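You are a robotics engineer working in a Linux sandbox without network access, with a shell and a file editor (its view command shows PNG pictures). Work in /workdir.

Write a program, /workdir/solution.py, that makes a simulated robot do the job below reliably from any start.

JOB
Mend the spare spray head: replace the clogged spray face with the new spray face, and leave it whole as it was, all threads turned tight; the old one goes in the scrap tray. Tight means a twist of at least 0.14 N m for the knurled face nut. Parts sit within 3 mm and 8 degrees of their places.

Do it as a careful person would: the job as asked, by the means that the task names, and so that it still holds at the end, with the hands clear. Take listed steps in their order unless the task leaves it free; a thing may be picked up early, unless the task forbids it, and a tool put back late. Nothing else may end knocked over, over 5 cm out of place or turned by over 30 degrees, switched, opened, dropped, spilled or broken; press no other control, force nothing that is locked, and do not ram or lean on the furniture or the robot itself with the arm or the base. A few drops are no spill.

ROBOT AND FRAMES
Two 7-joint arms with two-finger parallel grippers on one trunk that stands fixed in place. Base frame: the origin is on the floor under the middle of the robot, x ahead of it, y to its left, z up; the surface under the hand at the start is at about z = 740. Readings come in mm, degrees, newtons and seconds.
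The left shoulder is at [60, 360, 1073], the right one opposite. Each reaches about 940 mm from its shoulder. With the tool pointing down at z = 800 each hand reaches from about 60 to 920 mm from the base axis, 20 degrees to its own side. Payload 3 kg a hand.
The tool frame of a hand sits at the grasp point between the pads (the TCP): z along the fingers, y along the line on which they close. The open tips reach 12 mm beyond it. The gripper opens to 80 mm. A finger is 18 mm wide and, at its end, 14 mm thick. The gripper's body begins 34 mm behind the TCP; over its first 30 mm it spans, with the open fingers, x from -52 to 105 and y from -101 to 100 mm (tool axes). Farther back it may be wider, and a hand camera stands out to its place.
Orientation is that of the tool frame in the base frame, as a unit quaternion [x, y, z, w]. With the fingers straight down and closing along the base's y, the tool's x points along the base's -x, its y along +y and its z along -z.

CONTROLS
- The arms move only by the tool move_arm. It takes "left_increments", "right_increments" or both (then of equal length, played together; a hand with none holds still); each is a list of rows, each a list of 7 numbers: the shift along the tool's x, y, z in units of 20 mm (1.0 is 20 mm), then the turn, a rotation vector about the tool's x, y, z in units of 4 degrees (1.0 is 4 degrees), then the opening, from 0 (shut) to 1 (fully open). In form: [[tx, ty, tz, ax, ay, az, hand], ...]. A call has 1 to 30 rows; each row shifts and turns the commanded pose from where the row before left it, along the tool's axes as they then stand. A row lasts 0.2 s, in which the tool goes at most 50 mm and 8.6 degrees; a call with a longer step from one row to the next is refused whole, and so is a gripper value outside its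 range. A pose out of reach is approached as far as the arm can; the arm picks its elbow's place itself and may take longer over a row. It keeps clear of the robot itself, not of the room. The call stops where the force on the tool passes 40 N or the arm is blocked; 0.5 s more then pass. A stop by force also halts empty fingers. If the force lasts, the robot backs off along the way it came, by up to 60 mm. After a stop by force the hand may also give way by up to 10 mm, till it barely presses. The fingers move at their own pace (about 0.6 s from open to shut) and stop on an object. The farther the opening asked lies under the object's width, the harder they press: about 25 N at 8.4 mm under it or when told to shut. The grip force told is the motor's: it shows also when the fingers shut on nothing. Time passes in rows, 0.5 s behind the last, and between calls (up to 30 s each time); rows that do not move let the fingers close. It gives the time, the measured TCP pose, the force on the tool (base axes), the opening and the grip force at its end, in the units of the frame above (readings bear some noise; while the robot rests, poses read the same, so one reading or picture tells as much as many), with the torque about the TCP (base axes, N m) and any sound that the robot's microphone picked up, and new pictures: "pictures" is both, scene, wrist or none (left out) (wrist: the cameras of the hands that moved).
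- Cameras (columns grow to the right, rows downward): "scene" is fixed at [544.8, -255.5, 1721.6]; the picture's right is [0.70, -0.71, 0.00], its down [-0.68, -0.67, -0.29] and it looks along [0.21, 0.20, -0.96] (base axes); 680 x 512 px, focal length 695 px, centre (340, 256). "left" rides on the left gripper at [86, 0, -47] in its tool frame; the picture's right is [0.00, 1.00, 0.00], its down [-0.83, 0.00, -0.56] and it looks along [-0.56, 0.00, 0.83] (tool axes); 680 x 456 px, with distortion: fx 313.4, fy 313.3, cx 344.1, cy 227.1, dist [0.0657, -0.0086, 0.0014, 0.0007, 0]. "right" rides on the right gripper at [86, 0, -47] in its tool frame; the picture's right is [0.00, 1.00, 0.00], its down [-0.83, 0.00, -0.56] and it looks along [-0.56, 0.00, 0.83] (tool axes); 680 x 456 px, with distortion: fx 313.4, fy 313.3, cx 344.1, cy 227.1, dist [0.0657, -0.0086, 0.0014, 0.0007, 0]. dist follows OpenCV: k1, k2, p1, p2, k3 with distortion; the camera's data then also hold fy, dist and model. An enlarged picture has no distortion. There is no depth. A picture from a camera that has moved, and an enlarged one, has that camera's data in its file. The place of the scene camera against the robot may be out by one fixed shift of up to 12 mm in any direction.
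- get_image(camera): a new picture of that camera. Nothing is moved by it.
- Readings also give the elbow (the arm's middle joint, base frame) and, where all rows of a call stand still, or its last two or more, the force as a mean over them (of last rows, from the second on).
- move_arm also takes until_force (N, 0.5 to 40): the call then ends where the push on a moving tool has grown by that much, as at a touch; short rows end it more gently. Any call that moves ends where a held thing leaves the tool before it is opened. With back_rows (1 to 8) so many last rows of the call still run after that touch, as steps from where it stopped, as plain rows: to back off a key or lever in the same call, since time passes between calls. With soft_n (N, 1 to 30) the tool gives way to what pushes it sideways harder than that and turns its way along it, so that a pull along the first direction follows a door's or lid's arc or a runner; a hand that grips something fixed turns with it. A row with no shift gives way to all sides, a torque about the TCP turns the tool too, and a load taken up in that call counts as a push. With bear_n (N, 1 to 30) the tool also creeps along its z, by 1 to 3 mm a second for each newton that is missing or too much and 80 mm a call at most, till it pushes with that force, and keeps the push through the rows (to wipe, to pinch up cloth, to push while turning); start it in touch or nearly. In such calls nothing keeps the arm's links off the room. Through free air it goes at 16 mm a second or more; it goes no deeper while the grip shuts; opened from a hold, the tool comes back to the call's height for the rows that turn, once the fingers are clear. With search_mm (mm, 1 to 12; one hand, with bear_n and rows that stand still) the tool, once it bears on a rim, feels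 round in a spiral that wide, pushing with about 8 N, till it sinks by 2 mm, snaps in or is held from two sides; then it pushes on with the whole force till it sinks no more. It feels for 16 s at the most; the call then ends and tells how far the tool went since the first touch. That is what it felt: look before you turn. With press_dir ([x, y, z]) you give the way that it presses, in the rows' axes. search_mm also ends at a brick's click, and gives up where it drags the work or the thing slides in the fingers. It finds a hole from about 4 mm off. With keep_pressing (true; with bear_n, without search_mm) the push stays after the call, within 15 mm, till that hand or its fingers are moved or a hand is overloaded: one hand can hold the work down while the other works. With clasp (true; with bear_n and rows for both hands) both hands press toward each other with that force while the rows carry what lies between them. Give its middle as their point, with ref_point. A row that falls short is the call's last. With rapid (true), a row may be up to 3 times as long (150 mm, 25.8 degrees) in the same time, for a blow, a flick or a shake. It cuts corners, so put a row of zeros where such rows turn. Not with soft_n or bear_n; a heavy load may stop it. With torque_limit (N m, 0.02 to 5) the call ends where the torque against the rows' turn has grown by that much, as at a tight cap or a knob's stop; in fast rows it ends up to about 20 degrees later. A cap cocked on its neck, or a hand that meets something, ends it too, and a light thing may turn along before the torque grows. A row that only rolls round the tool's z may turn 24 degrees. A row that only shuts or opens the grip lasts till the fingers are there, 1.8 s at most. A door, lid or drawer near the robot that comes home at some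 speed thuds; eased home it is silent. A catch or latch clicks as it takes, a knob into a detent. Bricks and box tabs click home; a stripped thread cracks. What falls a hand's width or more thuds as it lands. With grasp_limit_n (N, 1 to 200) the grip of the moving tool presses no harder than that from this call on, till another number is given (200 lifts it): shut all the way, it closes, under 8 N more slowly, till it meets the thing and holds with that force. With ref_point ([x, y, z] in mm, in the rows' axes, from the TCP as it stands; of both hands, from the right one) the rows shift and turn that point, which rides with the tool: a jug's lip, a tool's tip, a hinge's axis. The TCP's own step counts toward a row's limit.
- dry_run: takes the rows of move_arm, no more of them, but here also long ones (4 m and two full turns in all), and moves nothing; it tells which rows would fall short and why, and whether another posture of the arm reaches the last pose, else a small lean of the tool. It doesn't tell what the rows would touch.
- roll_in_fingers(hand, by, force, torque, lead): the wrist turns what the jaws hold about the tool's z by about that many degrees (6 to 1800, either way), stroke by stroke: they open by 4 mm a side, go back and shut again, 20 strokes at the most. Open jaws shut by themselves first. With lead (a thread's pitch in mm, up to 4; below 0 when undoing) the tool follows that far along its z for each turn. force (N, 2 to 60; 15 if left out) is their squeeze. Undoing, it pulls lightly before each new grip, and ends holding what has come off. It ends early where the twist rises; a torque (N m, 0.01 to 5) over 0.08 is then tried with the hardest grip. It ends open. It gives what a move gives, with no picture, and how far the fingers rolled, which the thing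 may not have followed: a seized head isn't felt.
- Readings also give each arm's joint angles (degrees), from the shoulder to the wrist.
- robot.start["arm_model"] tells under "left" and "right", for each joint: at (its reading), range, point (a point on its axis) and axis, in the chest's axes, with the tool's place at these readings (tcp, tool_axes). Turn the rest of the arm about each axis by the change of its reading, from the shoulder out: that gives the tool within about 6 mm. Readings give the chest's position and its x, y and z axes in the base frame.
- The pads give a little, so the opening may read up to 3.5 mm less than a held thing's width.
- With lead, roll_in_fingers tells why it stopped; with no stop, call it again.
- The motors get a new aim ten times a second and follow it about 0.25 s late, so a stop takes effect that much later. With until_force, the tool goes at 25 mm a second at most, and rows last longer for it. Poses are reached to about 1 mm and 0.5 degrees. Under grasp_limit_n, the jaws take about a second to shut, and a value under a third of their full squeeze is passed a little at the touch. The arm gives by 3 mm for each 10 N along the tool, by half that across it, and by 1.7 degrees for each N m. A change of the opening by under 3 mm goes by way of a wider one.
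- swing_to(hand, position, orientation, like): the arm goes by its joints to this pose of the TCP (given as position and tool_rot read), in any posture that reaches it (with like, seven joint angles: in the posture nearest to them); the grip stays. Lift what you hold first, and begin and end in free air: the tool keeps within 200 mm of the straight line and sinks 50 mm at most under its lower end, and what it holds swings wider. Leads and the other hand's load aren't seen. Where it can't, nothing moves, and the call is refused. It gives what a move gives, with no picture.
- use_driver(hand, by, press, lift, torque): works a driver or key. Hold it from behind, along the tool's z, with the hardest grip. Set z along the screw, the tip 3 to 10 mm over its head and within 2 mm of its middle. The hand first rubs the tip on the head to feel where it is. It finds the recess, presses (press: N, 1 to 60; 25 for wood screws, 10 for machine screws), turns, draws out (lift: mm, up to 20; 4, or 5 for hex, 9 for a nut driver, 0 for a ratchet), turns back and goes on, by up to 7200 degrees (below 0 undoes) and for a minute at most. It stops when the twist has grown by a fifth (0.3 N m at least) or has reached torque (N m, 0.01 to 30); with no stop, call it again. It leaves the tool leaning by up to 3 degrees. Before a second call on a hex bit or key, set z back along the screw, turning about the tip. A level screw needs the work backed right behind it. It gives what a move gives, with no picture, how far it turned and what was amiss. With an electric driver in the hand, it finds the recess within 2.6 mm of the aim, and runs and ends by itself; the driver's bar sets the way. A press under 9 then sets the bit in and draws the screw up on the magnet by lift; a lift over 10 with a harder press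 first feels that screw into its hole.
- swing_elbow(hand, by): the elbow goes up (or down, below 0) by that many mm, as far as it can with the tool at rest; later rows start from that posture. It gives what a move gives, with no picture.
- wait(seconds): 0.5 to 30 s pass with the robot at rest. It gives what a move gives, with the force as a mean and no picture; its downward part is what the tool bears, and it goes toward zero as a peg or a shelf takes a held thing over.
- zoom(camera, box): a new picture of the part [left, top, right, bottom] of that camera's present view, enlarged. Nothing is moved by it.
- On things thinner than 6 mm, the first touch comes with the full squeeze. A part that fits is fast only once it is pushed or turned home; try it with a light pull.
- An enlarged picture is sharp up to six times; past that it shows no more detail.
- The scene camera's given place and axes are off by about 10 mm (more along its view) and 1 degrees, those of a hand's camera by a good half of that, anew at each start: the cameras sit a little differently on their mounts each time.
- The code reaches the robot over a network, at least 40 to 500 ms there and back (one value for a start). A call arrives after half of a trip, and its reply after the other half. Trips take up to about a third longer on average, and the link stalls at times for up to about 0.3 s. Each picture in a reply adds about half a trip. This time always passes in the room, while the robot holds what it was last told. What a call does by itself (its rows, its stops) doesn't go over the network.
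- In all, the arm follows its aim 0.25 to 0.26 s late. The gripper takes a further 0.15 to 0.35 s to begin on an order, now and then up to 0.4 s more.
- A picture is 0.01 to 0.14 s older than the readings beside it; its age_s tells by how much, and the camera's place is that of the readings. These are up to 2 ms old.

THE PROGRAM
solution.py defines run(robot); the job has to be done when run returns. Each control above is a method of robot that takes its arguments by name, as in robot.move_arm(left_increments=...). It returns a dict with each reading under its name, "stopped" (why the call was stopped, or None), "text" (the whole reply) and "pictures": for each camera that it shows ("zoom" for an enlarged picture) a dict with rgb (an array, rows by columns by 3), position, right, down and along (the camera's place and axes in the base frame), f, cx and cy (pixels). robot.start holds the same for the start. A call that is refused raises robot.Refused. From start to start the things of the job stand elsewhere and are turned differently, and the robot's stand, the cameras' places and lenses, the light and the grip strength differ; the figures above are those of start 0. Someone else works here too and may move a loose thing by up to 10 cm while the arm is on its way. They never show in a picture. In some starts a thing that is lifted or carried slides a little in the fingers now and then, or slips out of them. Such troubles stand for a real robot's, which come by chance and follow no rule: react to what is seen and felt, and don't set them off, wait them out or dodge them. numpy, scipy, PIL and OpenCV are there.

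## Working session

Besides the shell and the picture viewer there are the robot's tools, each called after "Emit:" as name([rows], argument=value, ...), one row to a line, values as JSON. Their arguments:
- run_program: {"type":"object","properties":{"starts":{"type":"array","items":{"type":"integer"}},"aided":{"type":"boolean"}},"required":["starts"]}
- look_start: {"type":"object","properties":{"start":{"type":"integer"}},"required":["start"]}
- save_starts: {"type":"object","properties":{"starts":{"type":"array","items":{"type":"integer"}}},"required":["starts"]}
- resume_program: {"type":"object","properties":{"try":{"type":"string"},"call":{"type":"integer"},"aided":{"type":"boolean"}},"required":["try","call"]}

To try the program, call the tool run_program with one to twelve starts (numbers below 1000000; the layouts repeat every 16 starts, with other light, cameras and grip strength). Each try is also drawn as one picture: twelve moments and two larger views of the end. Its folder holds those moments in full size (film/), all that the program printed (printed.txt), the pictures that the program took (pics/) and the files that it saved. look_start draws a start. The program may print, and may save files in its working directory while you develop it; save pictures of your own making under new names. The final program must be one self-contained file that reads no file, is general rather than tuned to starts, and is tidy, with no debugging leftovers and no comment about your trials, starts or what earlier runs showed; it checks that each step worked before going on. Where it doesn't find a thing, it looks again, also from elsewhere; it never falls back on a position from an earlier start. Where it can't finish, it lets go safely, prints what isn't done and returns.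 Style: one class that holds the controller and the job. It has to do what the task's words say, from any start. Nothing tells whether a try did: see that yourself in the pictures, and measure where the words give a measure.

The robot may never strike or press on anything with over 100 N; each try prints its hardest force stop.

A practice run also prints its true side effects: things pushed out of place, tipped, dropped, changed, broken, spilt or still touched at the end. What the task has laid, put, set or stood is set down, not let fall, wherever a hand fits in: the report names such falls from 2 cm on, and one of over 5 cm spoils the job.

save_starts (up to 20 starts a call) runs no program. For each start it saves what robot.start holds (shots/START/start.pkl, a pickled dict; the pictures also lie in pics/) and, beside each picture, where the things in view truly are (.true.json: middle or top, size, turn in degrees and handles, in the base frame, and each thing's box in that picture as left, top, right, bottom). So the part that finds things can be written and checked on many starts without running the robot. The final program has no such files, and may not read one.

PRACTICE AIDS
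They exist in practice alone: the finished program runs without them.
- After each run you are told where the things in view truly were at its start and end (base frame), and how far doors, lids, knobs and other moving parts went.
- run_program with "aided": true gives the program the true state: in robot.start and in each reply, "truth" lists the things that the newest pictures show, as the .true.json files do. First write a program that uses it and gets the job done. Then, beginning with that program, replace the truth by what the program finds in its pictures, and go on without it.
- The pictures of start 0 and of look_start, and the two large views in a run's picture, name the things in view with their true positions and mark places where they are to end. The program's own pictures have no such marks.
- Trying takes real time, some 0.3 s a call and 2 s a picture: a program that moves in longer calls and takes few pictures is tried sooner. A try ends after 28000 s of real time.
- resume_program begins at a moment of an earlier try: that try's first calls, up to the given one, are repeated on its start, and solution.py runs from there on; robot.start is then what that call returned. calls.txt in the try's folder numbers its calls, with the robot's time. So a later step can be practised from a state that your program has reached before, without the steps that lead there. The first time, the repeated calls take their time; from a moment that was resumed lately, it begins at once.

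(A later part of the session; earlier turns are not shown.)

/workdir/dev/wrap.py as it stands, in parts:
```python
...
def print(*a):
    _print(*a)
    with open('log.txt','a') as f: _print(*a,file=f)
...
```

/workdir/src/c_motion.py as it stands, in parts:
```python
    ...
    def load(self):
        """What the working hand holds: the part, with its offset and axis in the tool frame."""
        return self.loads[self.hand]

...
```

```bash
cd /workdir; sed -n 520,960p solution.py
```

```text
    def body_points(self, hand, position, turn):
        """Points on the gripper's body and on the wrist at a pose."""
        return np.r_[position + turn.apply(GRIPPER_BODY),
                     self.circles([(-55, 30), (-35, 65)], self.wrist_place(hand, position, turn), UP, 10)]

    def hand_points(self, hand, position, turn, opening):
        """Points on the whole hand and on its load at a pose."""
        finger = [(0, FINGER_TIP), (7, FINGER_TIP), (14, FINGER_TIP), (0, 0), (16, 0), (20, -12), (28, -24)]
        fingers = [(x, side * (opening / 2 + y), z) for x, side, (y, z) in product((-9, 0, 9), (-1, 1), finger)]
        points = [position + turn.apply(fingers), self.body_points(hand, position, turn)]
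        if self.load:
            points.append(self.circles(self.load.part.profile[[0, -1]], position + turn.apply(self.load.offset),
                                       turn.apply(self.load.axis), 16))
        return np.concatenate(points)

    def obstacles(self, skip=None):
        """What stands on the table, as rounded boxes: rows of x, y, yaw, half length, half width, radius, top.
        The walls round a skipped part count as thick, since the fingers must stay within them."""
        boxes = []

        def add(origin, yaw, along, across, height, radius=0):
            middle = origin + np.mean(along) * self.heading(yaw) + np.mean(across) * self.heading(yaw + 90)
            boxes.append([*middle[:2], yaw, np.ptp(along) / 2, np.ptp(across) / 2, radius, TABLE_Z + height])

        if self.plate:
            add(self.head, self.plate.yaw, (-50, 130), (-55, 55), 12)
            add(self.head, self.plate.yaw, (0, 130), (-46, -20), 45)
            add(self.head, self.plate.yaw, (0, 125), (-18, 18), 60)
            add(self.head, self.plate.yaw, (58, 88), (-29, 29), 68)
            add(self.head, 0, (0, 0), (0, 0), 111 if self.nut.on_head else 102, 30)
        for dish, (length, width), height in ((self.tray, TRAY, 32), (self.pan, PAN, 14)):
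            wall = np.array([25 if skip and self.within(dish, (length, width), skip.at) else 0, -6])
            for side in (-1, 1) if dish else ():
                add(dish.at, dish.yaw, side * (length / 2 + wall), (-width / 2, width / 2), height)
                add(dish.at, dish.yaw, (-length / 2, length / 2), side * (width / 2 + wall), height)
        for height in range(0, 270, 30) if self.leaflet else ():
            half = LEAFLET_WIDTH / 2 + 15
            add(self.leaflet.at, self.leaflet.yaw, (0.73 * height, 220), (-half, half), height + 30)
        for part in self.parts:
            if part is not skip and not part.on_head and part.at is not None and not self.holds(part):
                add(part.at, 0, (0, 0), (0, 0), part.at[2] + self.depth(part, part.axis) - TABLE_Z, part.radius + 2)
        return np.array(boxes).reshape(-1, 7)

    @staticmethod
    def depth(part, axis):
        """How far a part reaches below its middle."""
        return part.half * abs(axis[2]) + part.radius * norm(axis[:2])

    @staticmethod
    def gaps(points, boxes):
        """The level distance of each point from each box."""
        offset = (points[:, 0, None] - boxes[:, 0] + 1j * (points[:, 1, None] - boxes[:, 1]))
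        offset *= np.exp(-1j * np.radians(boxes[:, 2]))
        along, across = abs(offset.real) - boxes[:, 3], abs(offset.imag) - boxes[:, 4]
        outside = np.hypot(np.maximum(along, 0), np.maximum(across, 0))
        return outside + np.minimum(np.maximum(along, across), 0) - boxes[:, 5]

    def clearance(self, points, boxes):
        return np.maximum(self.gaps(points, boxes), points[:, 2, None] - boxes[:, 6]).min(initial=100)

    def within(self, thing, size, point, margin=0):
        """Whether a point lies over a rectangle, by a margin."""
        if thing is None:
            return False
        return bool(np.all(abs(self.spin(-thing.yaw).apply(point - thing.at)[:2]) < np.array(size) / 2 - margin))

    def floor_at(self, point):
        """The height of what a thing lies on at a point."""
        if self.within(self.plate, PLATE, point):
            return TABLE_Z + 12
        return TABLE_Z + 4 * (self.within(self.tray, TRAY, point) or self.within(self.pan, PAN, point))

    # ------------------------------------------------------------------ moving

    def reading(self, name):
        return self.state[f"{self.hand}_{name}"]

    def pose(self):
        return np.array(self.reading("position")), Rotation.from_quat(self.reading("tool_rot"))

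    @property
    def load(self):
        """What the working hand holds: the part, with its offset and axis in the tool frame."""
        return self.loads[self.hand]

    def holds(self, part):
        return any(load and load.part is part for load in self.loads.values())

    def play(self, rows, **options):
        """Plays rows of mm and degrees in the tool frame, and tells whether they were stopped."""
        rows = [[*map(float, row / [20, 20, 20, 4, 4, 4]), self.opening[self.hand] / 80] for row in rows]
        for first in range(0, len(rows), 30):
            self.state = self.robot.move_arm(**{f"{self.hand}_increments": rows[first:first + 30]}, pictures="none",
                                             grasp_limit_n=SQUEEZE, **options)
            self.heard += str(self.state.get("heard", ""))
            self.check_load()
            if self.state["stopped"]:
                return True
        return False

    def check_load(self):
        """Notes where the load is, and raises LookupError if it has left the fingers."""
        if self.load:
            part, (position, turn) = self.load.part, self.pose()
            part.at, part.axis = position + turn.apply(self.load.offset), turn.apply(self.load.axis)
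            if self.reading("opening") < 0.7 * 2 * part.radius:
                self.loads[self.hand], part.sure = None, False
                raise LookupError(f"the {part.name} has left the fingers")

    def follow(self, poses, step=40.0, hold=0, **options):
        """Goes through (position, turn) pairs in straight lines."""
        rows, (here, turn) = [], self.pose()
        for there, next_turn in poses:
            twist = (turn.inv() * next_turn).as_rotvec(degrees=True)
            count = int(max(1, np.ceil(norm(there - here) / step), np.ceil(norm(twist) / 8)))
            for done in range(count):
                axes = turn * Rotation.from_rotvec(twist * done / count, degrees=True)
                rows.append(np.r_[axes.inv().apply(there - here), twist] / count)
            here, turn = there, next_turn
        return self.play(rows + [np.zeros(6)] * hold, **options)

    def rise(self, height, step=20.0, **options):
        position, turn = self.pose()
        return self.follow([(position + height * UP, turn)], step, **options)

    def back_off(self, way):
        position, turn = self.pose()
        self.follow([(position - way * turn.apply(UP), turn)], 20)

    def settle(self, position, turn, tolerance=0.8):
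        """Corrects the pose until it is within the tolerance or no longer improves."""
        for _ in range(6):
            here = self.pose()[0]
            if norm(position - here) < tolerance or self.follow([(here + 0.75 * (position - here), turn)], 10):
                return

    def roll(self, angle, lead=PITCH, step=24, **options):
        count = int(max(1, np.ceil(abs(angle) / step)))
        return self.play([np.array([0, 0, lead * angle / 360, 0, 0, angle]) / count] * count, **options)

    def set_grip(self, opening):
        if opening:
            self.loads[self.hand] = None
        self.opening[self.hand] = opening
        self.play([np.zeros(6)])

    def bearing_down(self, force):
        """The options that make rows bear straight down with a force."""
        return dict(bear_n=force, press_dir=self.pose()[1].inv().apply(-UP).tolist())

    def press(self, force, rows=8, **options):
        self.play([np.zeros(6)] * rows, **self.bearing_down(force), **options)

    def travel(self, target, turn):
        """Goes to a pose over what stands on the table, and carries a load no higher than it must."""
        hand, (start, start_turn), boxes = self.hand, self.pose(), self.obstacles()
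        (first_lean, first_yaw), (lean, yaw) = self.lean_and_yaw(start_turn), self.lean_and_yaw(turn)
        swing = (SIDE[hand] * (self.wrist_angle(hand, target, turn) - self.reading("joint angles")[6])
                 + self.bearing(hand, target) - self.bearing(hand, start))
        yaw += 360 * round((first_yaw + swing - yaw) / 360)
        way = norm((target - start)[:2])
        count = int(max(1, np.ceil(way / 30), np.ceil((abs(yaw - first_yaw) + norm(lean - first_lean)) / 7.9)))
        path = [(start + share * (target - start),
                 Rotation.from_rotvec(first_lean + share * (lean - first_lean), degrees=True)
                 * self.spin(first_yaw + share * (yaw - first_yaw)) * DOWN) for share in np.linspace(0, 1, count + 1)]
        heights = []
        for position, axes in path:
            points = self.hand_points(hand, position, axes, self.reading("opening") if self.load else 80)
            floor = np.where(self.gaps(points, boxes) < 18, boxes[:, 6] + 10, 0).max(axis=1, initial=0)
            floor = np.maximum(floor, TABLE_Z + (40 if self.load or way < 60 else 125))
            heights.append(position[2] + max(0, (floor - points[:, 2]).max()))
        if count > 1:
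            heights = [max(heights[max(0, i - 1):i + 2]) for i in range(count + 1)]
            path = [(np.r_[position[:2], height], axes) for (position, axes), height in zip(path, heights)]
        path = [pose for pose in [*path, (target, turn)] if norm(pose[0] - start) > 1 or pose[1] is not path[0][1]]
        if self.follow(path, 32 if self.load else 45):
            self.rise(40)
            raise LookupError("something is in the hand's way")
        if norm(self.pose()[0] - target) > 15:
            raise LookupError("the hand does not get to its place")

    def switch(self, hand):
        """Goes on with that hand, and takes the other out of its way."""
        if hand != self.hand:
            self.rest()
            self.hand = hand

    def rest(self):
        """Takes the empty hand out of the way, with the arm in an easy posture."""
        if self.pose()[1].apply(UP)[2] > -0.5:
            self.back_off(60)
        self.opening[self.hand], place = 80, REST * [1, SIDE[self.hand], 1]
        self.travel(place, DOWN)
        if abs(self.reading("joint angles")[2]) > 45:
            with suppress(self.robot.Refused):
                self.state = self.robot.swing_to(hand=self.hand, position=place.tolist(),
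                                                 orientation=DOWN.as_quat().tolist(),
                                                 like=list(self.robot.start[f"{self.hand}_joint angles"]))

    # ------------------------------------------------------------------ looking

    def look(self, point=None, size=45):
        """A view from the hand's camera: the whole, or enlarged to size mm around a point."""
        if point is None:
            return self.as_view(self.robot.get_image(camera=self.hand)["pictures"][self.hand], self.hand)
        (position, turn), lens = self.pose(), self.lens[self.hand]
        local = (turn.inv().apply(point - position) - CAMERA_AT) @ CAMERA_AXES - self.mount[self.hand][:3]
        ray = local[:2] / local[2]
        pixel = np.array([lens["cx"], lens["cy"]]) + lens["f"] * ray * (1 + lens["dist"][0] * ray @ ray)
        whole = np.array(lens["rgb"].shape[1::-1])
        half = whole * np.clip(size * lens["f"] / local[2] / whole[1], 0.084, 0.49)
        pixel = np.clip(pixel, half, whole - half)
        box = [int(edge) for edge in (*(pixel - half), *(pixel + half))]
        return self.as_view(self.robot.zoom(camera=self.hand, box=box)["pictures"]["zoom"], self.hand)

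    def hover(self, point, distance, wrist=None, aside=0.0):
        """Points the open hand at a place from a distance, leaning no more than its reach asks for."""
        if wrist is None:
            wrist = np.clip(self.wrist_angle(self.hand, *self.pose()), WRIST_MIDDLE - 120, WRIST_MIDDLE + 120)
        self.opening[self.hand], boxes = 80, self.obstacles()
        for farther, lean in product((0, 40, 80, 160), (0, 10, 20, 30, 40)):
            turn = self.attitude(point, wrist, lean)
            position = point + turn.apply([0, aside, -distance - farther])
            if (self.reaches(self.hand, position, turn)
                    and self.clearance(self.hand_points(self.hand, position, turn, 80), boxes) > 15):
                return self.travel(position, turn)
        raise LookupError("a place is too far off to look at")

    def nearest_hand(self, point):
        return min(HANDS, key=lambda hand: norm(self.from_shoulder(hand, point)))

    def survey(self, attempt):
        """Views of the whole table, from other places at each attempt."""
        views = []
        for hand in sorted(HANDS, key=lambda hand: hand != self.hand):
            self.switch(hand)
            self.opening[hand] = 80
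            self.travel(VANTAGES[attempt % len(VANTAGES)] * [1, SIDE[hand], 1], DOWN)
            views.append(self.look())
        return views

    def map_table(self, views):
        self.leaflet = self.find_leaflet(views, self.plate) or self.leaflet
        self.tray = self.find_tray(views) or self.tray
        self.pan = self.find_pan(views) or self.pan
        self.rough = self.find_rough(views)

    def set_head(self, at):
        self.head, self.head_lost = at, False
        self.plate.at = np.r_[at[:2], TABLE_Z] + HEAD_ON_PLATE * self.heading(self.plate.yaw)
        for part in self.parts:
            if part.on_head:
                part.at, part.axis = at + part.seat * UP, UP

    def read_head(self, near):
        """The head's place by the face on it, or by its gasket where it is bare; None if it is not seen."""
        view = self.look(near, 55)
        if not (self.old.on_head or self.new.on_head):
            return self.read_gasket(view, near)
        face = self.read_holes(view, near)
        return np.r_[face.at[:2], near[2]] if face and abs(face.at[2] - near[2]) < 40 else None

    def find_head(self):
        """Finds the valve's plate, and the head at one of its ends. Gives the views of the table."""
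        for attempt in range(len(VANTAGES)):
            views = self.survey(attempt)
            plate = self.find_plate(views)
            if plate is None:
                continue
            self.leaflet = self.find_leaflet(views, plate) or self.leaflet
            middle = np.r_[plate.at[:2], FACE_TOP_Z]
            self.switch(self.nearest_hand(middle))
            self.hover(middle, 100, 0)
            for end in (-1, 1):
                head = self.read_head(middle + end * HEAD_ON_PLATE * self.heading(plate.yaw))
                if head is not None:
                    plate.yaw += 180 * ((head - middle) @ self.heading(plate.yaw) > 0)
                    self.plate = plate
                    self.set_head(head)
                    return views
        raise RuntimeError("the spray head is not found")

    def measure_head(self):
        """Measures the head again from where the hand is."""
        head = self.read_head(self.head)
        if head is None:
            self.head_lost = True
            raise LookupError("the spray head is not where it was")
        self.set_head(head)

    def calibrate(self):
        """Solves how the hand's camera sits on its mount, from the old face's holes seen from several sides."""
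        hand, faces = self.hand, []
        for distance, wrist, aside in ((70, 30, 0), (140, -30, 70), (140, -100, -70), (70, -150, 0)):
            self.hover(self.head, distance, wrist, aside)
            face = self.read_holes(self.look(self.head, 55), self.head)
            if face and norm(face.at - self.head) < 60:
                faces.append(face)
        if len(faces) < 3:
            self.head_lost = True
            raise LookupError("the spray head is not where it was")

        def misses(x):
            self.mount[hand], rows = x[:6], []
            for face in faces:
                phase = x[8] + np.pi / 6 * round((face.pose[5] - x[8]) / (np.pi / 6))
                holes = self.hole_places(np.r_[x[6:8], FACE_TOP_Z, 0, 0, phase])[face.index]
                rows.append((self.project(face.view, holes) - face.pixels) / self.scale(face.view, self.head))
            return np.r_[np.concatenate(rows).ravel(), 0.1 * x[:6] / [6, 6, 6, 0.6, 0.6, 0.6]]

        x = least_squares(misses, np.r_[np.zeros(6), self.head[:2], faces[0].pose[5]], x_scale="jac").x
        if np.std(misses(x)) > 0.3:
            self.mount[hand] = np.zeros(6)
            raise LookupError("the views of the spray head do not agree")
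        self.set_head(np.r_[x[6:8], FACE_TOP_Z])

    def read_face(self, view, part, near):
        """Notes a face's pose if it shows its holes in a view; tells whether it does."""
        face = self.read_holes(view, near + part.half * UP)
        if face is None or face.tint != part.tint:
            return False
        self.note_pose(part, face.at - part.half * face.axis, face.axis)
        return True

    def note_pose(self, part, at, axis):
        """Notes how a part lies; what is nearly flat is flat."""
        flat = abs(axis[2]) > np.cos(np.arctan(2.5 / part.radius))
        part.at, part.axis = at.copy(), UP * np.sign(axis[2]) if flat else axis
        resting = self.floor_at(at) + self.depth(part, part.axis)
        if abs(at[2] - resting) < 2:
            part.at[2] = resting

    def read_part(self, part):
        """Measures a loose part again, from where the hand is; tells whether it still lies about as noted."""
        view = self.look(part.at, part.radius + 28)
        if part.is_face and part.axis[2] > 0.5:
            return self.read_face(view, part, part.at)
        border = self.border(view, part, part.at)
        if border is None:
            return False
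        fit = self.fit_outline(part, [(view, border)], part.at, part.axis, [10, 10, 0.05, 0.2, 0.2, 10])
        if fit.fit < 0.65 or norm(fit.at - part.at) > 8:
            return False
        part.at, part.axis = fit.at, part.axis if self.lies_flat(part) else fit.axis
        return True

    def examine(self, part, near):
        """Measures a loose part near a place, in any pose, from two sides; tells whether it is there."""
        if not self.reaches(self.hand, near + 100 * UP, self.attitude(near, 0, 20)):
            self.switch(self.nearest_hand(near))
        borders, way = [], np.sign(self.wrist_angle(self.hand, *self.pose()) - WRIST_MIDDLE)
        for wrist, size in ((60, 45), (-60, 35)):
            self.hover(near, 115, WRIST_MIDDLE + way * wrist)
            view = self.look(near, part.radius + size)
            if part.is_face and self.read_face(view, part, near):
                return True
            border = self.border(view, part, near)
            if border is None:
                return False
            borders.append((view, border))
            near = self.on_level(view, border.mean(axis=0)[None], near[2])[0]
        axes = [-UP] if part is self.new else [-UP if part.is_face else UP, *map(self.heading, (0, 45, 90, 135))]
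        fit = min((self.fit_outline(part, borders, self.crossing(borders), axis, [10, 10, 10, 60, 60, 60])
                   for axis in axes), key=lambda fit: fit.miss)
        if fit.fit < 0.6 or not TABLE_Z < fit.at[2] < FACE_TOP_Z + 50:
            return False
        self.note_pose(part, fit.at, fit.axis)
        if self.lies_flat(part):
            part.axis = UP if not part.is_face and self.top_is_up(view, part) else -UP
        return True

    def likely_spots(self, part):
        """Places where a loose part may be: where it was last, round about, on the head, and all over the table."""
        if part.at is not None:
            last = np.r_[part.at[:2], TABLE_Z + part.half]
            yield last
            yield from self.likely_places(part, [self.look()], 2)
            if norm((last - self.head)[:2]) < 100:
                yield self.head
        for attempt in range(len(VANTAGES)):
            views = self.survey(attempt)
            self.map_table(views)
            yield from self.likely_places(part, views)

    def locate(self, part):
        if not any(self.examine(part, place) for place in self.likely_spots(part)):
            raise RuntimeError(f"the {part.name} is not found")
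        part.sure = True

    def measure_load(self):
        """Looks whether the load has slid in the fingers, and notes how it lies now."""
        load, (position, turn) = self.load, self.pose()
        part, found = load.part, None
        view = self.look(part.at, part.radius + 16)
        if part.is_face:
            face = self.read_holes(view, part.at + part.half * part.axis)
            found = face and Record(at=face.at - part.half * face.axis, axis=face.axis, fit=1)
        elif (border := self.border(view, part, part.at, within=10)) is not None:
            found = self.fit_outline(part, [(view, border)], part.at, part.axis, [3, 0.3, 3, 0.5, 8, 0.5], turn)
            if found.fit > 0.5 and norm(found.at - part.at) < 7 and self.angle_between(found.axis, part.axis) < 9:
                return
        if found and found.fit > 0.5:
            load.offset, load.axis = turn.inv().apply(found.at - position), turn.inv().apply(found.axis)
            self.check_load()
        elif self.doubted is not part:
            self.doubted = part
            raise LookupError(f"the {part.name} lies askew in the fingers")
        self.doubted = None

    # ------------------------------------------------------------------ taking and setting down

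    def best_of(self, choices, boxes, least=1.0):
        """The choice of hand, pose and opening that is in reach and has most room for its cost; or None."""
        best, most = None, -np.inf
        for choice in sorted(choices, key=lambda choice: choice.cost):
            pose = choice.hand, choice.position, choice.turn
            if 20 - choice.cost <= most:
                break
            if (self.reaches(*pose) and self.reaches(choice.hand, choice.position + 60 * UP, choice.turn)
                    and self.body_points(*pose)[:, 2].min() > TABLE_Z + 5):
                choice.room = min(20, self.clearance(self.hand_points(*pose, choice.opening), boxes))
                worth = (choice.room + 3 * min(0, choice.room - 4) - choice.cost
                         - abs(self.wrist_angle(*pose) - WRIST_MIDDLE) / 40)
                if choice.room > least and worth > most:
                    best, most = choice, worth
        return best

    @staticmethod
    def jaw_for(part, play=20):
        return min(80, 2 * part.radius + play)

    @staticmethod
    def lies_flat(part):
        return abs(part.axis[2]) > 0.99

    def leaning(self, yaw, lean):
        """The tool's orientation by its yaw and its lean about the jaws' line, which lifts the camera."""
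        return self.spin(yaw) * DOWN * Rotation.from_euler("y", lean, degrees=True)

    @staticmethod
    def lean_for(axis):
```

```bash
cd /workdir; sed -n 960,1401p solution.py
```

```text
    def lean_for(axis):
        """The lean that stands an axis, given in the tool frame, on end."""
        return (90 - np.degrees(np.arctan2(axis[0], axis[2]))) % 180 - 90

    def plan_grasp(self, part, wanted):
        """How to take a loose part: best along its axis and with the wanted hand, and not as was blocked before."""
        floor, flat = part.at[2] - self.depth(part, part.axis), self.lies_flat(part)
        boxes, choices = self.obstacles(skip=part), []
        yaws = range(0, 360, 10) if flat else np.degrees(np.arctan2(part.axis[1], part.axis[0])) + np.array([0, 180])
        for yaw, lean in product(yaws, range(-35, 36 if flat else 56, 5)):
            turn = self.leaning(yaw, lean)
            tips = FINGER_TIP * np.cos(np.radians(lean)) + 9 * abs(np.sin(np.radians(lean)))
            position = part.at + (part.grip * UP if flat else -4 * turn.apply(UP))
            position[2] = max(position[2], floor + tips + 1.2)
            askew = self.lean_for(turn.inv().apply(part.axis))
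            blocked = sum(norm(position - place) < 15 and abs(turn.apply([0, 1, 0]) @ across) > 0.96
                          for place, across in self.blocked)
            for hand, play in product(HANDS, (20, 10, 6)):
                cost = (14 * (hand != wanted or abs(askew) > 4) + abs(askew - 9 * (not flat)) / 2
                        + 0.7 * (20 - play) + 30 * blocked)
                choices.append(Record(cost=cost, hand=hand, position=position, turn=turn,
                                      opening=self.jaw_for(part, play)))
        return self.best_of(choices, boxes[boxes[:, 6] > floor + 3], least=-8)

    def close_on(self, part):
        self.set_grip(0)
        if abs(self.reading("opening") + 0.8 - 2 * part.radius) > 3:
            self.set_grip(self.jaw_for(part))
            self.back_off(40)
            raise LookupError(f"the fingers missed the {part.name}")
        position, turn = self.pose()
        self.loads[self.hand] = Record(part=part, offset=turn.inv().apply(part.at - position) * [1, 0, 1],
                                       axis=turn.inv().apply(part.axis))

    def reach_round(self, part, position, turn, opening=None):
        """Lowers the open fingers round a part."""
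        self.opening[self.hand] = opening or self.jaw_for(part)
        above = np.r_[position[:2], part.at[2] + self.depth(part, part.axis) + FINGER_TIP + 8]
        if self.follow([(above, turn)], 12) or self.follow([(position + UP, turn)], 5, until_force=5):
            self.blocked.append((position, turn.apply([0, 1, 0])))
            self.rise(40)
            raise LookupError(f"the fingers met something at the {part.name}")
        self.settle(position, turn)

    def slide_clear(self, part):
        """Slides a part that lies too close to something toward more room, under the shut fingertips."""
        boxes, top = self.obstacles(skip=part), part.at + (self.depth(part, part.axis) + FINGER_TIP) * UP
        shifts = 25 * np.array([self.heading(angle) for angle in range(0, 360, 15)])
        rooms = self.gaps(part.at + shifts, boxes[boxes[:, 6] > self.floor_at(part.at) + 3]).min(axis=1)
        touch = self.best_of([Record(cost=abs(lean), hand=hand, position=top, turn=self.leaning(yaw, lean), opening=0)
                              for hand, yaw, lean in product(HANDS, range(0, 360, 20), range(-30, 31, 15))], boxes)
        if touch is None:
            raise RuntimeError(f"no hand can get at the {part.name}")
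        self.switch(touch.hand)
        self.travel(top + 40 * UP, touch.turn)
        self.set_grip(0)
        self.rise(-50, 3, until_force=3)
        self.follow([(self.pose()[0] + shifts[rooms.argmax()], touch.turn)], 3, **self.bearing_down(4))
        self.rise(50)
        part.sure, self.blocked = False, []

    def pick_up(self, part, wanted):
        """Takes a loose part up, with the wanted hand if that can be done."""
        for _ in range(4):
            if not part.sure:
                self.locate(part)
            grasp, before = self.plan_grasp(part, wanted), part.at
            if grasp is None or sum(norm(part.at - place) < 20 for place, _ in self.blocked) > 1:
                self.slide_clear(part)
                continue
            self.switch(grasp.hand)
            self.opening[self.hand] = 80
            self.travel(grasp.position + 60 * UP, grasp.turn)
            part.sure = self.read_part(part)
            if part.sure and norm(part.at - before) < 4:
                self.reach_round(part, grasp.position + (part.at - before) * [1, 1, 0], grasp.turn, grasp.opening)
                self.close_on(part)
                part.sure = self.lies_flat(part)
                self.rise(30)
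                return
        raise LookupError(f"the {part.name} does not stay in its place")

    def put_poses(self, place, cost=0.0):
        """The ways to set the load down at a place, as nearly level as the gripper's body allows."""
        part, level, choices = self.load.part, self.lean_for(self.load.axis), []
        present = self.lean_and_yaw(self.pose()[1])[1]
        leans = {np.clip(level, -least, most) for least, most in ((35, 50), (24, 42), (15, 30))}
        for yaw, lean in product(range(-180, 180, 20), leans):
            turn = self.leaning(present + yaw, lean)
            middle = np.r_[place[:2], self.floor_at(place) + self.depth(part, turn.apply(self.load.axis))]
            choices.append(Record(cost=cost + abs(yaw) / 30 + abs(lean - level), hand=self.hand, turn=turn,
                                  position=middle - turn.apply(self.load.offset), opening=self.jaw_for(part, 14)))
        return choices

    def set_down(self, put):
        """Lowers the load by feel at a planned pose and lets go; tells whether it found its floor there."""
        part = self.load.part
        self.travel(put.position + 42 * UP, put.turn)
        if not self.follow([(put.position + 12 * UP, put.turn)], 5, until_force=4):
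            self.follow([(put.position - 8 * UP, put.turn)], 2, until_force=3)
        if self.pose()[0][2] > put.position[2] + 14:
            self.rise(40)
            return False
        self.set_grip(put.opening)
        part.sure = part.sure and abs(part.axis[2]) > 0.95
        part.at, part.axis = np.r_[part.at[:2], self.floor_at(part.at) + part.half], UP * np.sign(part.axis[2])
        self.rise(50)
        return True

    def park(self, hands=()):
        """Sets the load down on plain table nearby, where this hand and the given ones reach it upright."""
        part = self.load.part
        for _ in range(3):
            boxes = self.obstacles()
            plain = cv2.distanceTransform((~self.rough).astype(np.uint8), cv2.DIST_L2, 3) * MAP_STEP
            spots = np.c_[MAP[::10, ::10].reshape(-1, 2), np.full((MAP_CELLS // 10) ** 2, TABLE_Z)]
            room = np.minimum(plain[::10, ::10].ravel(), self.gaps(spots, boxes).min(axis=1))
            stretch = np.max([norm(self.from_shoulder(hand, spots)[:, :2], axis=1)
                              for hand in (self.hand, *hands)], axis=0)
            cost = (norm(spots - part.at, axis=1) / 25 + np.maximum(0, 90 - room) / 4
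                    + np.maximum(0, stretch - 680) / 12 + np.maximum(0, 500 - spots[:, 0]) / 8)
            cost[(room < part.radius + 20) | (stretch > 770)] = np.inf
            choices = [choice for i in np.argsort(cost)[:25] if cost[i] < np.inf
                       for choice in self.put_poses(spots[i], cost[i])]
            put = self.best_of(choices, boxes)
            if put is None:
                break
            if self.set_down(put):
                return
            self.rough |= norm(MAP - put.position[:2], axis=2) < 70
        raise RuntimeError(f"there is no room to set the {part.name} down")

    def point_across(self, middle, roll):
        """Turns the hand level, so that it points at a place between the two arms from 90 mm away."""
        side = SIDE[self.hand]
        self.travel(middle + [0, 200 * side, 0], DOWN)
        level = Rotation.from_euler("x", -90 * side, degrees=True) * DOWN
        rolled = level * self.spin(-roll * side)
        if self.follow([(middle + [0, 120 * side, 0], level), (middle + [0, 90 * side, 0], rolled)], 20):
            raise LookupError("something is in the hand's way")

    def turn_over(self):
        """Passes the load to the other hand, which takes it from the opposite end."""
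        part, giver = self.load.part, self.hand
        self.point_across(np.array([self.head[0] - 180, -90 * SIDE[giver], TABLE_Z + 175]), 0)
        self.hand = OTHER[giver]
        self.opening[self.hand] = self.jaw_for(part)
        self.point_across(part.at, 90)
        turn = self.pose()[1]
        grasp = part.at - turn.apply([0, 0, part.grip])
        if self.follow([(grasp - turn.apply([0, 0, 35]), turn)], 15) or self.follow([(grasp, turn)], 4, until_force=5):
            raise LookupError(f"the fingers met something at the {part.name}")
        self.settle(grasp, turn, 1.5)
        self.close_on(part)
        self.hand = giver
        self.set_grip(self.jaw_for(part))
        self.switch(OTHER[giver])

    def fetch(self, part):
        """Gets a loose part upright into the main hand. One that is out of its reach or on its side goes
        by way of the table, and one that is upside down by way of the other hand."""
        for _ in range(6):
            if not part.sure:
                self.locate(part)
            self.pick_up(part, OTHER[self.main] if part.axis[2] == -1 else self.main)
            if part.sure and self.angle_between(self.load.axis, UP) < 5:
                self.turn_over()
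            if part.sure and self.angle_between(self.load.axis, -UP) < 5 and self.hand == self.main:
                return
            self.park(HANDS if part.sure and self.load.axis[2] > 0 else [self.main])
        raise LookupError(f"the {part.name} does not get upright into the right hand")

    # ------------------------------------------------------------------ work on the head

    def over_head(self, wrist=0.0):
        """Brings the open main hand over the head, and measures the head."""
        self.switch(self.main)
        self.hover(self.head, 65, wrist)
        self.measure_head()

    def grip_on_head(self, part, wrist=0.0):
        self.over_head(wrist)
        self.reach_round(part, part.at + part.grip * UP, self.attitude(self.head, wrist))
        self.close_on(part)

    def comes_off(self):
        """Tries the held part with a light pull, and goes back if it is fast."""
        before = self.pose()[0][2]
        self.rise(3.5, 2, hold=3)
        if self.pose()[0][2] > before + 1.5 and self.reading("mean force")[2] > -3.5:
            return True
        self.rise(-3.5, 2)
        return False

    def grip_nut_anew(self, wrist, height):
        """Lets go of the nut, winds the wrist to that angle and grips it again at a height over its seat."""
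        nut = self.nut
        self.set_grip(36)
        self.roll(SIDE[self.hand] * (self.wrist_angle(self.hand, *self.pose()) - wrist), lead=0)
        nut.at = self.head + (nut.seat + height) * UP
        self.settle(nut.at + nut.grip * UP, self.attitude(self.head, wrist), 1.0)
        self.close_on(nut)

    def wound_for(self, way):
        """The wrist angle from which a stroke that tightens (1) or undoes (-1) begins."""
        return WRIST_MIDDLE + way * SIDE[self.main] * STROKE / 2

    def unscrew(self):
        self.grip_on_head(self.nut, self.wound_for(-1))
        for stroke in range(1, 17):
            self.roll(-STROKE)
            height = stroke * PITCH * STROKE / 360
            if height > THREAD - 1.5 and self.comes_off():
                return
            self.grip_nut_anew(self.wound_for(-1), min(height, THREAD))
        raise RuntimeError("the nut does not come off")

    def take_off(self, part):
        """Takes a part off the head and lifts it clear of the stud."""
        if part is self.nut:
            self.unscrew()
        else:
            self.grip_on_head(part)
            self.rise(10, 2)
        part.on_head = False
        self.rise(self.head[2] + STUD_TOP + 10 + part.half - part.at[2], 8)

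    def lower_onto_head(self, part, wrist, entry, rest):
        """Brings the load over the head and lowers it by feel. Its underside meets the head at the
        height entry if it is off the middle, and it comes to rest with its middle at the height rest."""
        self.travel(self.head + (88 if part is self.ring else 60) * UP, self.attitude(self.head, wrist))
        self.measure_head()
        self.measure_load()
        turn = self.turn_onto(part.axis, UP) * self.pose()[1]
        home = self.head + rest * UP - turn.apply(self.load.offset)
        rim = home + (entry + part.half - rest) * UP
        self.follow([(rim + 15 * UP, turn), (rim + 3 * UP, turn)], 10)
        self.settle(rim + 3 * UP, turn, 0.6)
        self.rise(home[2] - rim[2] - 6, 3, until_force=4)
        for _ in range(3):
            if self.pose()[0][2] > home[2] + 3:
                self.press(8, 3, search_mm=4)
                self.set_head(np.r_[part.at[:2], self.head[2]])
        if self.pose()[0][2] > home[2] + 3:
            self.rise(rim[2] + 15 - self.pose()[0][2], 5)
            raise LookupError(f"the {part.name} does not go onto the head")

    def let_go_on_head(self, part):
        part.on_head = True
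        self.set_grip(self.jaw_for(part))
        self.rise(self.head[2] + 40 - self.pose()[0][2])

    def tighten(self, twist):
        """Turns the snug nut on slowly; tells whether it bore that twist before the pads slid over its knurl."""
        present = np.mean([self.robot.wait(seconds=0.5)[f"{self.hand}_torque"][2] for _ in range(3)])
        return self.roll(60, step=3, torque_limit=max(0.02, float(twist - present)))

    def screw_on(self):
        """Runs the nut down in quick strokes, and tightens it from where it resists."""
        for stroke in range(1, 17):
            height = max(0.0, THREAD - stroke * PITCH * STROKE / 360)
            if self.roll(STROKE, torque_limit=SNUG):
                self.grip_nut_anew(self.wound_for(1), height)
                if self.tighten(TIGHT):
                    self.tighten(FIRM)
                    return
            self.grip_nut_anew(self.wound_for(1), height)
        raise LookupError("the nut does not get tight")

    def nut_height(self):
        """How far the nut stands over its seat, felt with the shut fingertips."""
        top = self.head + (self.nut.seat + self.nut.half + FINGER_TIP) * UP
        self.follow([(top + 12 * UP, self.pose()[1])])
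        self.set_grip(0)
        self.rise(-16, 2, until_force=3)
        height = self.pose()[0][2] - top[2]
        self.rise(20)
        return height

    # ------------------------------------------------------------------ the job

    def prepare(self, _):
        views = self.find_head()
        self.main = self.nearest_hand(self.head)
        for hand in sorted(HANDS, key=lambda hand: hand == self.main):
            self.switch(hand)
            self.calibrate()
        self.map_table(views)
        self.new.at = next(iter(self.likely_places(self.new, views)), None)
        self.new.sure = self.new.at is not None

    def draw_head_near(self):
        """Slides the valve a little nearer by its head, if the upright hand cannot reach that."""
        for _ in range(3):
            way = self.from_shoulder(self.main, self.head) * [1, 1, 0]
            beyond = norm(way) - EASY_REACH
            if beyond < 5:
                return
            if beyond > 42:
                break
            self.over_head()
            turn = self.attitude(self.head, 0, 5 + beyond / 3)
            self.reach_round(self.ring, self.ring.at + 3 * UP, turn)
            self.set_grip(0)
            self.follow([(self.pose()[0] - (beyond + 3) * way / norm(way), turn)], 3)
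            self.set_grip(80)
            self.set_head(np.r_[self.pose()[0][:2], self.head[2]])
            self.rise(50)
            self.over_head()
        raise RuntimeError("the spray head is out of reach")

    def strip(self, part):
        """Gets a part off the head and out of the way."""
        if part.on_head:
            self.draw_head_near()
            self.take_off(part)
        elif norm((part.at - self.head)[:2]) < 70 and part.at[2] > TABLE_Z + 50:
            self.pick_up(part, self.main)
        if self.load:
            self.park()

    def scrap(self, old):
        """Sets the old face down in the tray, by way of the table if only the other hand reaches that."""
        if self.tray is None:
            self.look_for_tray()
        hand = self.nearest_hand(self.tray.at)
        if old.on_head:
            self.take_off(old)
        elif self.within(self.tray, TRAY, old.at, 20) and self.plan_grasp(old, hand) is None:
            return
        else:
            self.pick_up(old, hand)
        put = self.plan_put_in_tray()
        if put is None:
            self.park([hand])
            self.pick_up(old, hand)
            put = self.plan_put_in_tray()
        if put is None or not self.set_down(put):
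            self.tray = None
            raise LookupError("the way into the tray is not free")
        self.hover(old.at, 150)
        self.tray = self.find_tray([self.look()])
        if not (self.read_part(old) and self.within(self.tray, TRAY, old.at, old.radius)):
            raise LookupError(f"the {old.name} is not seen in the tray")

    def plan_put_in_tray(self):
        inward = -self.heading(self.bearing(self.hand, self.tray.at))
        choices = [choice for shift in (0, 8, 16)
                   for choice in self.put_poses(self.tray.at + shift * inward, shift / 4)]
        return self.best_of(choices, self.obstacles())

    def look_for_tray(self):
        for attempt in range(len(VANTAGES)):
            self.map_table(self.survey(attempt))
            if self.tray:
                return
        raise RuntimeError("the scrap tray is not found")

    def fit_face(self, new):
        if not new.on_head:
            self.fetch(new)
            self.lower_onto_head(new, 0, STUD_TOP, new.seat)
            self.press(10)
            self.let_go_on_head(new)
        self.over_head()

    def fit_ring(self, ring):
        self.fetch(ring)
        self.heard = ""
        self.lower_onto_head(ring, 0, 0, ring.seat)
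        for force in (10, 16, 22):
            self.press(force)
            if "snap" in self.heard:
                return self.let_go_on_head(ring)
        self.rise(45, 5)
        raise LookupError(f"the {ring.name} does not snap home")

    def fit_nut(self, nut):
        if nut.on_head:
            self.take_off(nut)
        else:
            self.fetch(nut)
        self.lower_onto_head(nut, self.wound_for(1), STUD_TOP, nut.seat + THREAD)
        self.press(3)
        nut.on_head = True
        self.rise(-1)
        self.screw_on()
        self.let_go_on_head(nut)
        if self.nut_height() > 1.5:
            raise LookupError("the nut is tight above its seat")

    def recover(self, part):
        """Frees the hands after a trouble, and finds the head and the part again."""
        holder = next((hand for hand in HANDS if self.loads[hand]), self.hand)
        self.hand = OTHER[holder]
        self.switch(holder)
        if self.load and self.load.part.on_head:
            self.let_go_on_head(self.load.part)
        elif self.load:
            self.park()
        if part and self.head_lost:
            self.map_table(self.find_head())
        if part and not part.on_head:
            self.locate(part)

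    def attempt(self, step, part):
        for tried in range(TRIES):
            try:
                if tried:
                    self.recover(part)
                return step(part)
            except (LookupError, ValueError, cv2.error) as trouble:
                print(f"Trying again: {trouble}.")
        raise RuntimeError("it went wrong too often")

    def mend(self):
        steps = [("find the spray head", self.prepare, None),
                 ("take the nut off", self.strip, self.nut),
                 ("take the bumper ring off", self.strip, self.ring),
                 ("put the clogged face in the scrap tray", self.scrap, self.old),
                 ("fit the new face", self.fit_face, self.new),
                 ("fit the bumper ring", self.fit_ring, self.ring),
                 ("turn the nut tight", self.fit_nut, self.nut)]
        try:
            while steps:
                self.attempt(*steps[0][1:])
                steps.pop(0)
        except (RuntimeError, self.robot.Refused) as trouble:
            print(f"Stopped: {trouble}. Not done: {'; '.join(step[0] for step in steps)}.")
        self.withdraw()

    def withdraw(self):
        """Sets down whatever is held, and takes the hand clear of the work."""
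        for leave in (lambda: self.recover(None), self.rest):
            try:
                leave()
            except (LookupError, RuntimeError, self.robot.Refused) as trouble:
                print(f"While leaving: {trouble}.")


def run(robot):
    SprayHeadRepair(robot).mend()
```

```bash
cd /workdir; sed -n 150,257p runs/029_start12011/calls.txt | paste - - - | column -t; ls runs/029_start12011/pics | grep png | tr '\n' ' '; ls runs/029_start12011/film
```

```text
000_left.png 000_right.png 000_scene.png 002_left.png 006_right.png 010_zoom.png 012_zoom.png 017_zoom.png 019_zoom.png 022_zoom.png 024_zoom.png 028_zoom.png 031_zoom.png 033_zoom.png 036_zoom.png 039_zoom.png 113_zoom.png 115_zoom.png 120_zoom.png 133_zoom.png 151_zoom.png 163_right.png 164_zoom.png 169_zoom.png 176_zoom.png 177_zoom.png 187_zoom.png 190_zoom.png 198_zoom.png 199_zoom.png 210_zoom.png 218_zoom.png 219_zoom.png 00_0s.png
01_26s.png
02_57s.png
03_85s.png
04_109s.png
05_138s.png
06_175s.png
07_225s.png
08_283s.png
09_354s.png
10_438s.png
11_525s.pngbash: column: command not found
```

```bash
cd /workdir; sed -n 150,257p runs/029_start12011/calls.txt | paste - - - -; cat build.sh; cat dev/sum.sh; ls src dev
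```

```text
150 328.3 s move_arm	151 329.6 s move_arm	152 331.3 s move_arm	153 331.7 s zoom
154 335.0 s move_arm	155 335.3 s zoom	156 337.1 s move_arm	157 339.4 s move_arm
158 340.4 s move_arm	159 341.5 s move_arm	160 343.4 s move_arm	161 344.8 s move_arm
162 348.7 s move_arm	163 349.1 s zoom	164 349.8 s zoom	165 352.6 s move_arm
166 353.7 s move_arm	167 354.7 s move_arm	168 357.2 s move_arm	169 359.5 s move_arm
170 361.9 s move_arm	171 364.0 s move_arm	172 365.4 s move_arm	173 368.2 s move_arm
174 368.5 s zoom	175 370.5 s move_arm	176 372.4 s move_arm	177 373.4 s move_arm
178 375.4 s move_arm	179 376.7 s move_arm	180 380.2 s move_arm	181 380.6 s zoom
182 381.2 s zoom	183 383.3 s move_arm	184 384.3 s move_arm	185 385.4 s move_arm
186 386.4 s move_arm	187 387.4 s move_arm	188 388.5 s move_arm	189 390.4 s move_arm
190 392.8 s move_arm	191 393.9 s move_arm	192 396.7 s move_arm	193 398.6 s move_arm
194 401.7 s move_arm	195 402.7 s move_arm	196 404.2 s move_arm	197 407.1 s move_arm
198 409.2 s move_arm	199 412.2 s move_arm	200 413.2 s move_arm	201 414.3 s move_arm
202 416.0 s move_arm	203 418.8 s move_arm	204 420.6 s move_arm	205 423.5 s move_arm
206 424.6 s move_arm	207 426.2 s move_arm	208 429.1 s move_arm	209 431.0 s move_arm
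210 434.0 s move_arm	211 435.5 s move_arm	212 438.3 s move_arm	213 440.0 s move_arm
214 442.9 s move_arm	215 444.1 s move_arm	216 447.0 s move_arm	217 448.7 s move_arm
218 451.8 s move_arm	219 452.8 s move_arm	220 453.9 s move_arm	221 455.5 s move_arm
222 458.4 s move_arm	223 459.7 s move_arm	224 462.7 s move_arm	225 463.8 s move_arm
226 465.3 s move_arm	227 468.1 s move_arm	228 470.2 s move_arm	229 473.3 s move_arm
230 474.3 s move_arm	231 475.8 s move_arm	232 478.6 s move_arm	233 480.1 s move_arm
234 483.1 s move_arm	235 484.2 s move_arm	236 485.2 s move_arm	237 486.5 s move_arm
238 487.6 s move_arm	239 489.1 s move_arm	240 490.1 s move_arm	241 491.6 s move_arm
242 492.9 s wait	243 494.3 s wait	244 495.6 s wait	245 498.9 s move_arm
246 500.3 s wait	247 501.6 s wait	248 502.9 s wait	249 509.4 s move_arm
250 510.8 s move_arm	251 512.1 s move_arm	252 513.2 s move_arm	253 515.1 s move_arm
254 517.7 s move_arm	255 518.7 s move_arm	256 520.0 s move_arm	257 524.7 s move_arm
#!/bin/bash
# usage: build.sh [final | dev [extra files]]
cd /workdir
if [ "$1" = final ]; then cat src/a_head.py <(echo) src/b_vision.py src/c_motion.py src/d_look.py src/e_job.py src/z_tail.py > solution.py
else shift; cat src/a_head.py <(echo) src/b_vision.py src/c_motion.py src/d_look.py src/e_job.py dev/wrap.py "$@" dev/tail.py > solution.py; fi
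python3 -m py_compile solution.py && wc -l solution.py; python3 -m pyflakes solution.py 2>/dev/null; rm -rf __pycache__
#!/bin/bash
# summary of the runs with a prefix
for d in runs/$1_*; do echo "== $d $(grep -o ' t[0-9]* n' $d/log.txt | tail -1)"; grep -E "Trying|Stopped|MOVED|While|Traceback|Error|thud|crack" $d/log.txt | sed 's/.*heard: \([a-z]*\).*/heard \1/' | cut -c1-130
sed -n '/> tighten/,/< tighten/p' $d/log.txt | grep -o "Tz[-0-9.]*\|< tighten [A-Za-z]*" | sed 's/Tz//' | tr '\n' ' '; sed -n '/> tighten/,/< tighten/p' $d/log.txt | grep -o " g[0-9.]*" | tail -1 | tr '\n' ' ';  sed -n '/> tighten/,/< tighten/p' $d/log.txt | grep -o "\]y[-0-9]*" | sed -n '1p;$p' | tr '\n' ' '; grep -o "< nut_height [-0-9.]*" $d/log.txt; done
dev:
base.py
brief.sh
cal1.npy
exp_angle.py
exp_corner.py
exp_flip.py
exp_tighten.py
exp_twist.py
final_v1.py
geo.py
ik.py
lib.py
mock.py
mont.py
ortho.py
ov.py
reg.py
sum.sh
tail.py
tv.py
tv2.py
tv3.py
tv4.py
wrap.py

src:
a_head.py
b_vision.py
c_motion.py
d_look.py
e_job.py
z_tail.py
```

```bash
cd /workdir; ./build.sh dev; cat dev/wrap.py | head -80
```

```text
1475 solution.py


import time as _time, pickle as _pickle, traceback as _tb
np.set_printoptions(precision=1, suppress=True, linewidth=200)
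def _r(x):
    if isinstance(x, Record): return getattr(x,'name',None) or '{'+' '.join(f'{k}={_r(v)}' for k,v in vars(x).items() if k in('at','axis','fit','miss','hand','position','room','yaw','score','tint'))+'}'
    if isinstance(x, np.ndarray): return (str(x.round(2).tolist()) if abs(x).max()<=1.001 else str(x.round(1).tolist())) if x.size<8 else 'arr'
    if isinstance(x, Rotation): return 'R'+str((x*DOWN.inv()).as_euler('xyz',degrees=True).round().tolist())
    if isinstance(x, (list,tuple)): return '['+','.join(_r(y) for y in x[:4])+']'
    if isinstance(x, (float,np.floating)): return f'{x:.2f}'
    return str(x)[:40]
_print=print
def print(*a):
    _print(*a)
    with open('log.txt','a') as f: _print(*a,file=f)
class Dev(SprayHeadRepair):
    level=0; truth={}; nview=0; seen={}
    def __init__(self,robot):
        me=self
        class P:
            def __getattr__(_,n):
                f=getattr(robot,n)
                if n not in('zoom','get_image','swing_to'): return f
                def g(**k):
                    r=f(**k); me.take_truth(r)
                    if n=='swing_to': me.note('SWING',r['time'],r[k['hand']+'_joint angles'],r['stopped'])
                    return r
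                return g
        super().__init__(P())
    def note(self,*a):
        with open('log.txt','a') as f: f.write(' '*self.level+' '.join(str(x) for x in a)+'\n')
    def tr(self,*names):
        return ' '.join(f"{k[:9]}{[int(x) for x in t['centre']]}y{t['yaw']:.0f}t{t.get('tilt')}" for k,t in self.truth.items() if 'centre' in t and any(n in k for n in names))
    def take_truth(self,r):
        for t in r.get('truth',[]) or []:
            self.truth[t['name']]=t
            if 'centre' in t:
                o=Dev.seen.get(t['name']); Dev.seen[t['name']]=t
                if any(l and l.part.name==t['name'] for l in self.loads.values()): Dev.seen.pop(t['name'])
                elif o and norm(np.array(o['centre'])-t['centre'])>4: self.note('MOVED',t['name'],o['centre'],t['centre'],t['yaw']-o['yaw'],'tilt',t.get('tilt'))
        for l in self.loads.values():
            if l: Dev.seen.pop(l.part.name,None)
    def play(self,rows,**o):
        try: return super().play(rows,**o)
        finally:
            L=self.state; h=self.hand; p,R=self.pose(); self.truth={}; self.take_truth(L)
            e=self.lean_and_yaw(R); e=[*e[0][:2],e[1]]
            ex=' | '.join(l[:150] for l in L['text'].split('\n') if not l.startswith(('time','left','right','chest','stops so far')))
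            if 'heard' in L['text'] and 'heard' not in L: ex+=str(list(L))
            F=L.get(h+'_mean force',L[h+'_contact_force']); j=L[h+'_joint angles']
            names=[self.load.part.name[:7]] if self.load else []
            self.note(f". t{L['time']:.0f} n{len(rows)} {h[0]} {p[0]:.1f},{p[1]:.1f},{p[2]:.1f} e{e[0]:.1f},{e[1]:.1f},{e[2]:.0f} F{F[0]:.1f},{F[1]:.1f},{F[2]:.1f} Tz{L[h+'_torque'][2]} o{L[h+'_opening']} g{L[h+'_grasp_force']} j{j[2]:.0f},{j[3]:.0f},{j[4]:.0f},{j[5]:.0f},{j[6]:.0f} el{L[h+'_elbow'][2]:.0f} {ex} {self.tr(*names)}")
    def as_view(self,picture,hand):
        v=super().as_view(picture,hand); Dev.nview+=1
        _pickle.dump(dict(pic=picture,hand=hand,mount=self.mount[hand].copy(),grey=self.grey[hand],opening=self.opening[hand],pose=(self.pose()[0],self.pose()[1].as_quat()),truth=dict(self.truth)),open(f'v{Dev.nview:03d}.pkl','wb'))
        self.note('view',Dev.nview); return v
def _wrap(name):
    f=getattr(Dev,name)
    def g(self,*a,**k):
        self.note('>',name,*[_r(x) for x in a if not (isinstance(x,Record) and hasattr(x,'rgb'))]); Dev.level+=1; t=_time.process_time()
        try: r=f(self,*a,**k)
        finally: Dev.level-=1
        extra=''
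        if name in('read_part','examine'): extra=_r(a[0].at)+_r(a[0].axis)+' true '+self.tr(a[0].name[:7])
        if name in('measure_load','close_on'): extra='offset '+_r(self.load.offset)+_r(self.load.axis)+' at '+_r(self.load.part.at)+' true '+self.tr(self.load.part.name[:7])
        if name in('measure_head','calibrate'): extra=_r(self.head)+str(self.mount[self.hand].round(2).tolist())+' true '+self.tr('face','valve','ring','nut')
        if name=='map_table': extra=f'leaf{_r(self.leaflet)} tray{_r(self.tray)} pan{_r(self.pan)}'
        if r is not None or extra: self.note('<',name,_r(r),extra,f'cpu{_time.process_time()-t:.1f}')
        return r
    setattr(Dev,name,g)
def _wrap_all():
    for n in 'prepare find_head calibrate map_table measure_head read_part locate measure_load plan_grasp close_on pick_up set_down park fetch unscrew take_off lower_onto_head press fit_face fit_ring fit_nut tighten scrap comes_off fit_outline likely_places survey hover let_go_on_head draw_head_near nut_height recover screw_on turn_over point_across point_down examine find_tray slide_clear'.split():
        if hasattr(Dev,n): _wrap(n)
```

Emit:
run_program(starts=[12011,1000], aided=true)

```text
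start 12011: the program ran to its end; ended at 508 s after 264 calls; force stops 0; side effects: none; picture: runs/030_start12011/film.png
truly, at the start (base frame, mm): spare spray valve middle [684.0, 48.0, 791.0], turned -84.0 degrees; new spray face middle [541.0, 286.0, 746.0], turned -1.0 degrees; bumper ring middle [679.0, 87.0, 820.0], turned -84.0 degrees; knurled face nut middle [679.0, 87.0, 840.0], turned -84.0 degrees; clogged spray face middle [679.0, 87.0, 824.0], turned -84.0 degrees; scrap top [680.0, -151.0, 744.0], turned -69.0 degrees; spare parts pan middle [655.0, 300.0, 747.0], turned -90.0 degrees; scrap tray middle [680.0, -151.0, 756.0], turned -69.0 degrees; spray head leaflet middle [900.0, 7.0, 873.0], turned -95.0 degrees
truly, at the end (base frame, mm): spare spray valve middle [683.0, 48.0, 791.0], turned -84.0 degrees; new spray face middle [679.0, 87.0, 824.0], turned -31.0 degrees; bumper ring middle [679.0, 88.0, 820.0], turned -76.0 degrees; knurled face nut middle [679.0, 88.0, 840.0], turned -127.0 degrees; clogged spray face middle [683.0, -151.0, 750.0], turned -64.0 degrees; scrap top [680.0, -151.0, 744.0], turned -69.0 degrees; spare parts pan middle [655.0, 300.0, 747.0], turned -90.0 degrees; blue tape gun middle [613.0, 795.0, 769.0], turned 5.0 degrees
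Trying again: the bumper ring has left the fingers.

start 1000: the program ran to its end; ended at 494 s after 253 calls; force stops 0; side effects: none; picture: runs/030_start1000/film.png
truly, at the start (base frame, mm): spare spray valve middle [639.0, -40.0, 791.0], turned -65.0 degrees; new spray face middle [589.0, 192.0, 746.0], turned 18.0 degrees; bumper ring middle [622.0, -3.0, 820.0], turned -65.0 degrees; knurled face nut middle [622.0, -3.0, 840.0], turned -65.0 degrees; clogged spray face middle [622.0, -3.0, 824.0], turned -65.0 degrees; scrap top [732.0, -262.0, 744.0], turned -94.0 degrees; scrap tray middle [732.0, -262.0, 756.0], turned -94.0 degrees; spare parts pan middle [705.0, 200.0, 747.0], turned -90.0 degrees
truly, at the end (base frame, mm): spare spray valve middle [638.0, -39.0, 791.0], turned -64.0 degrees; new spray face middle [622.0, -3.0, 824.0], turned -16.0 degrees; bumper ring middle [621.0, -3.0, 820.0], turned -48.0 degrees; knurled face nut middle [621.0, -3.0, 840.0], turned -73.0 degrees; clogged spray face middle [738.0, -264.0, 750.0], turned -64.0 degrees; scrap top [732.0, -262.0, 744.0], turned -94.0 degrees; blue tape gun middle [664.0, 695.0, 769.0], turned 5.0 degrees; scrap tray middle [732.0, -262.0, 756.0], turned -94.0 degrees
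```

```bash
cd /workdir; cat > solution.py <<'EOF'
def run(robot):
    print(robot.start["text"])
    r = robot.get_image(camera="scene")
    r = robot.get_image(camera="left")
EOF
python3 - <<'EOF'
from PIL import Image
ims=[Image.open(f'/workdir/runs/029_start12011/pics/{n}.png').resize((453,304)) for n in ('039_zoom','113_zoom','115_zoom','120_zoom','133_zoom','151_zoom')]
m=Image.new('RGB',(453*3,608))
for i,im in enumerate(ims): m.paste(im,(453*(i%3),304*(i//3)))
m.save('/tmp/m.png')
EOF
python3 - <<'EOF'
import json
for n in ('039_zoom','113_zoom','115_zoom','120_zoom','133_zoom'):
    j=json.load(open(f'/workdir/runs/029_start12011/pics/{n}.json')); print(n,{k:j[k] for k in j if k in('position','along','time')})
EOF
```

```text
039_zoom {'position': [764.1, 74.2, 943.3], 'along': [-0.5564, 0.0837, -0.8267]}
113_zoom {'position': [442.3, 16.2, 911.6], 'along': [0.5001, 0.2572, -0.8268]}
115_zoom {'position': [644.2, 21.7, 911.8], 'along': [-0.4631, 0.321, -0.8261]}
120_zoom {'position': [601.2, 120.4, 945.4], 'along': [0.5133, -0.2294, -0.8269]}
133_zoom {'position': [601.2, 121.7, 942.3], 'along': [0.5111, -0.2291, -0.8285]}
```

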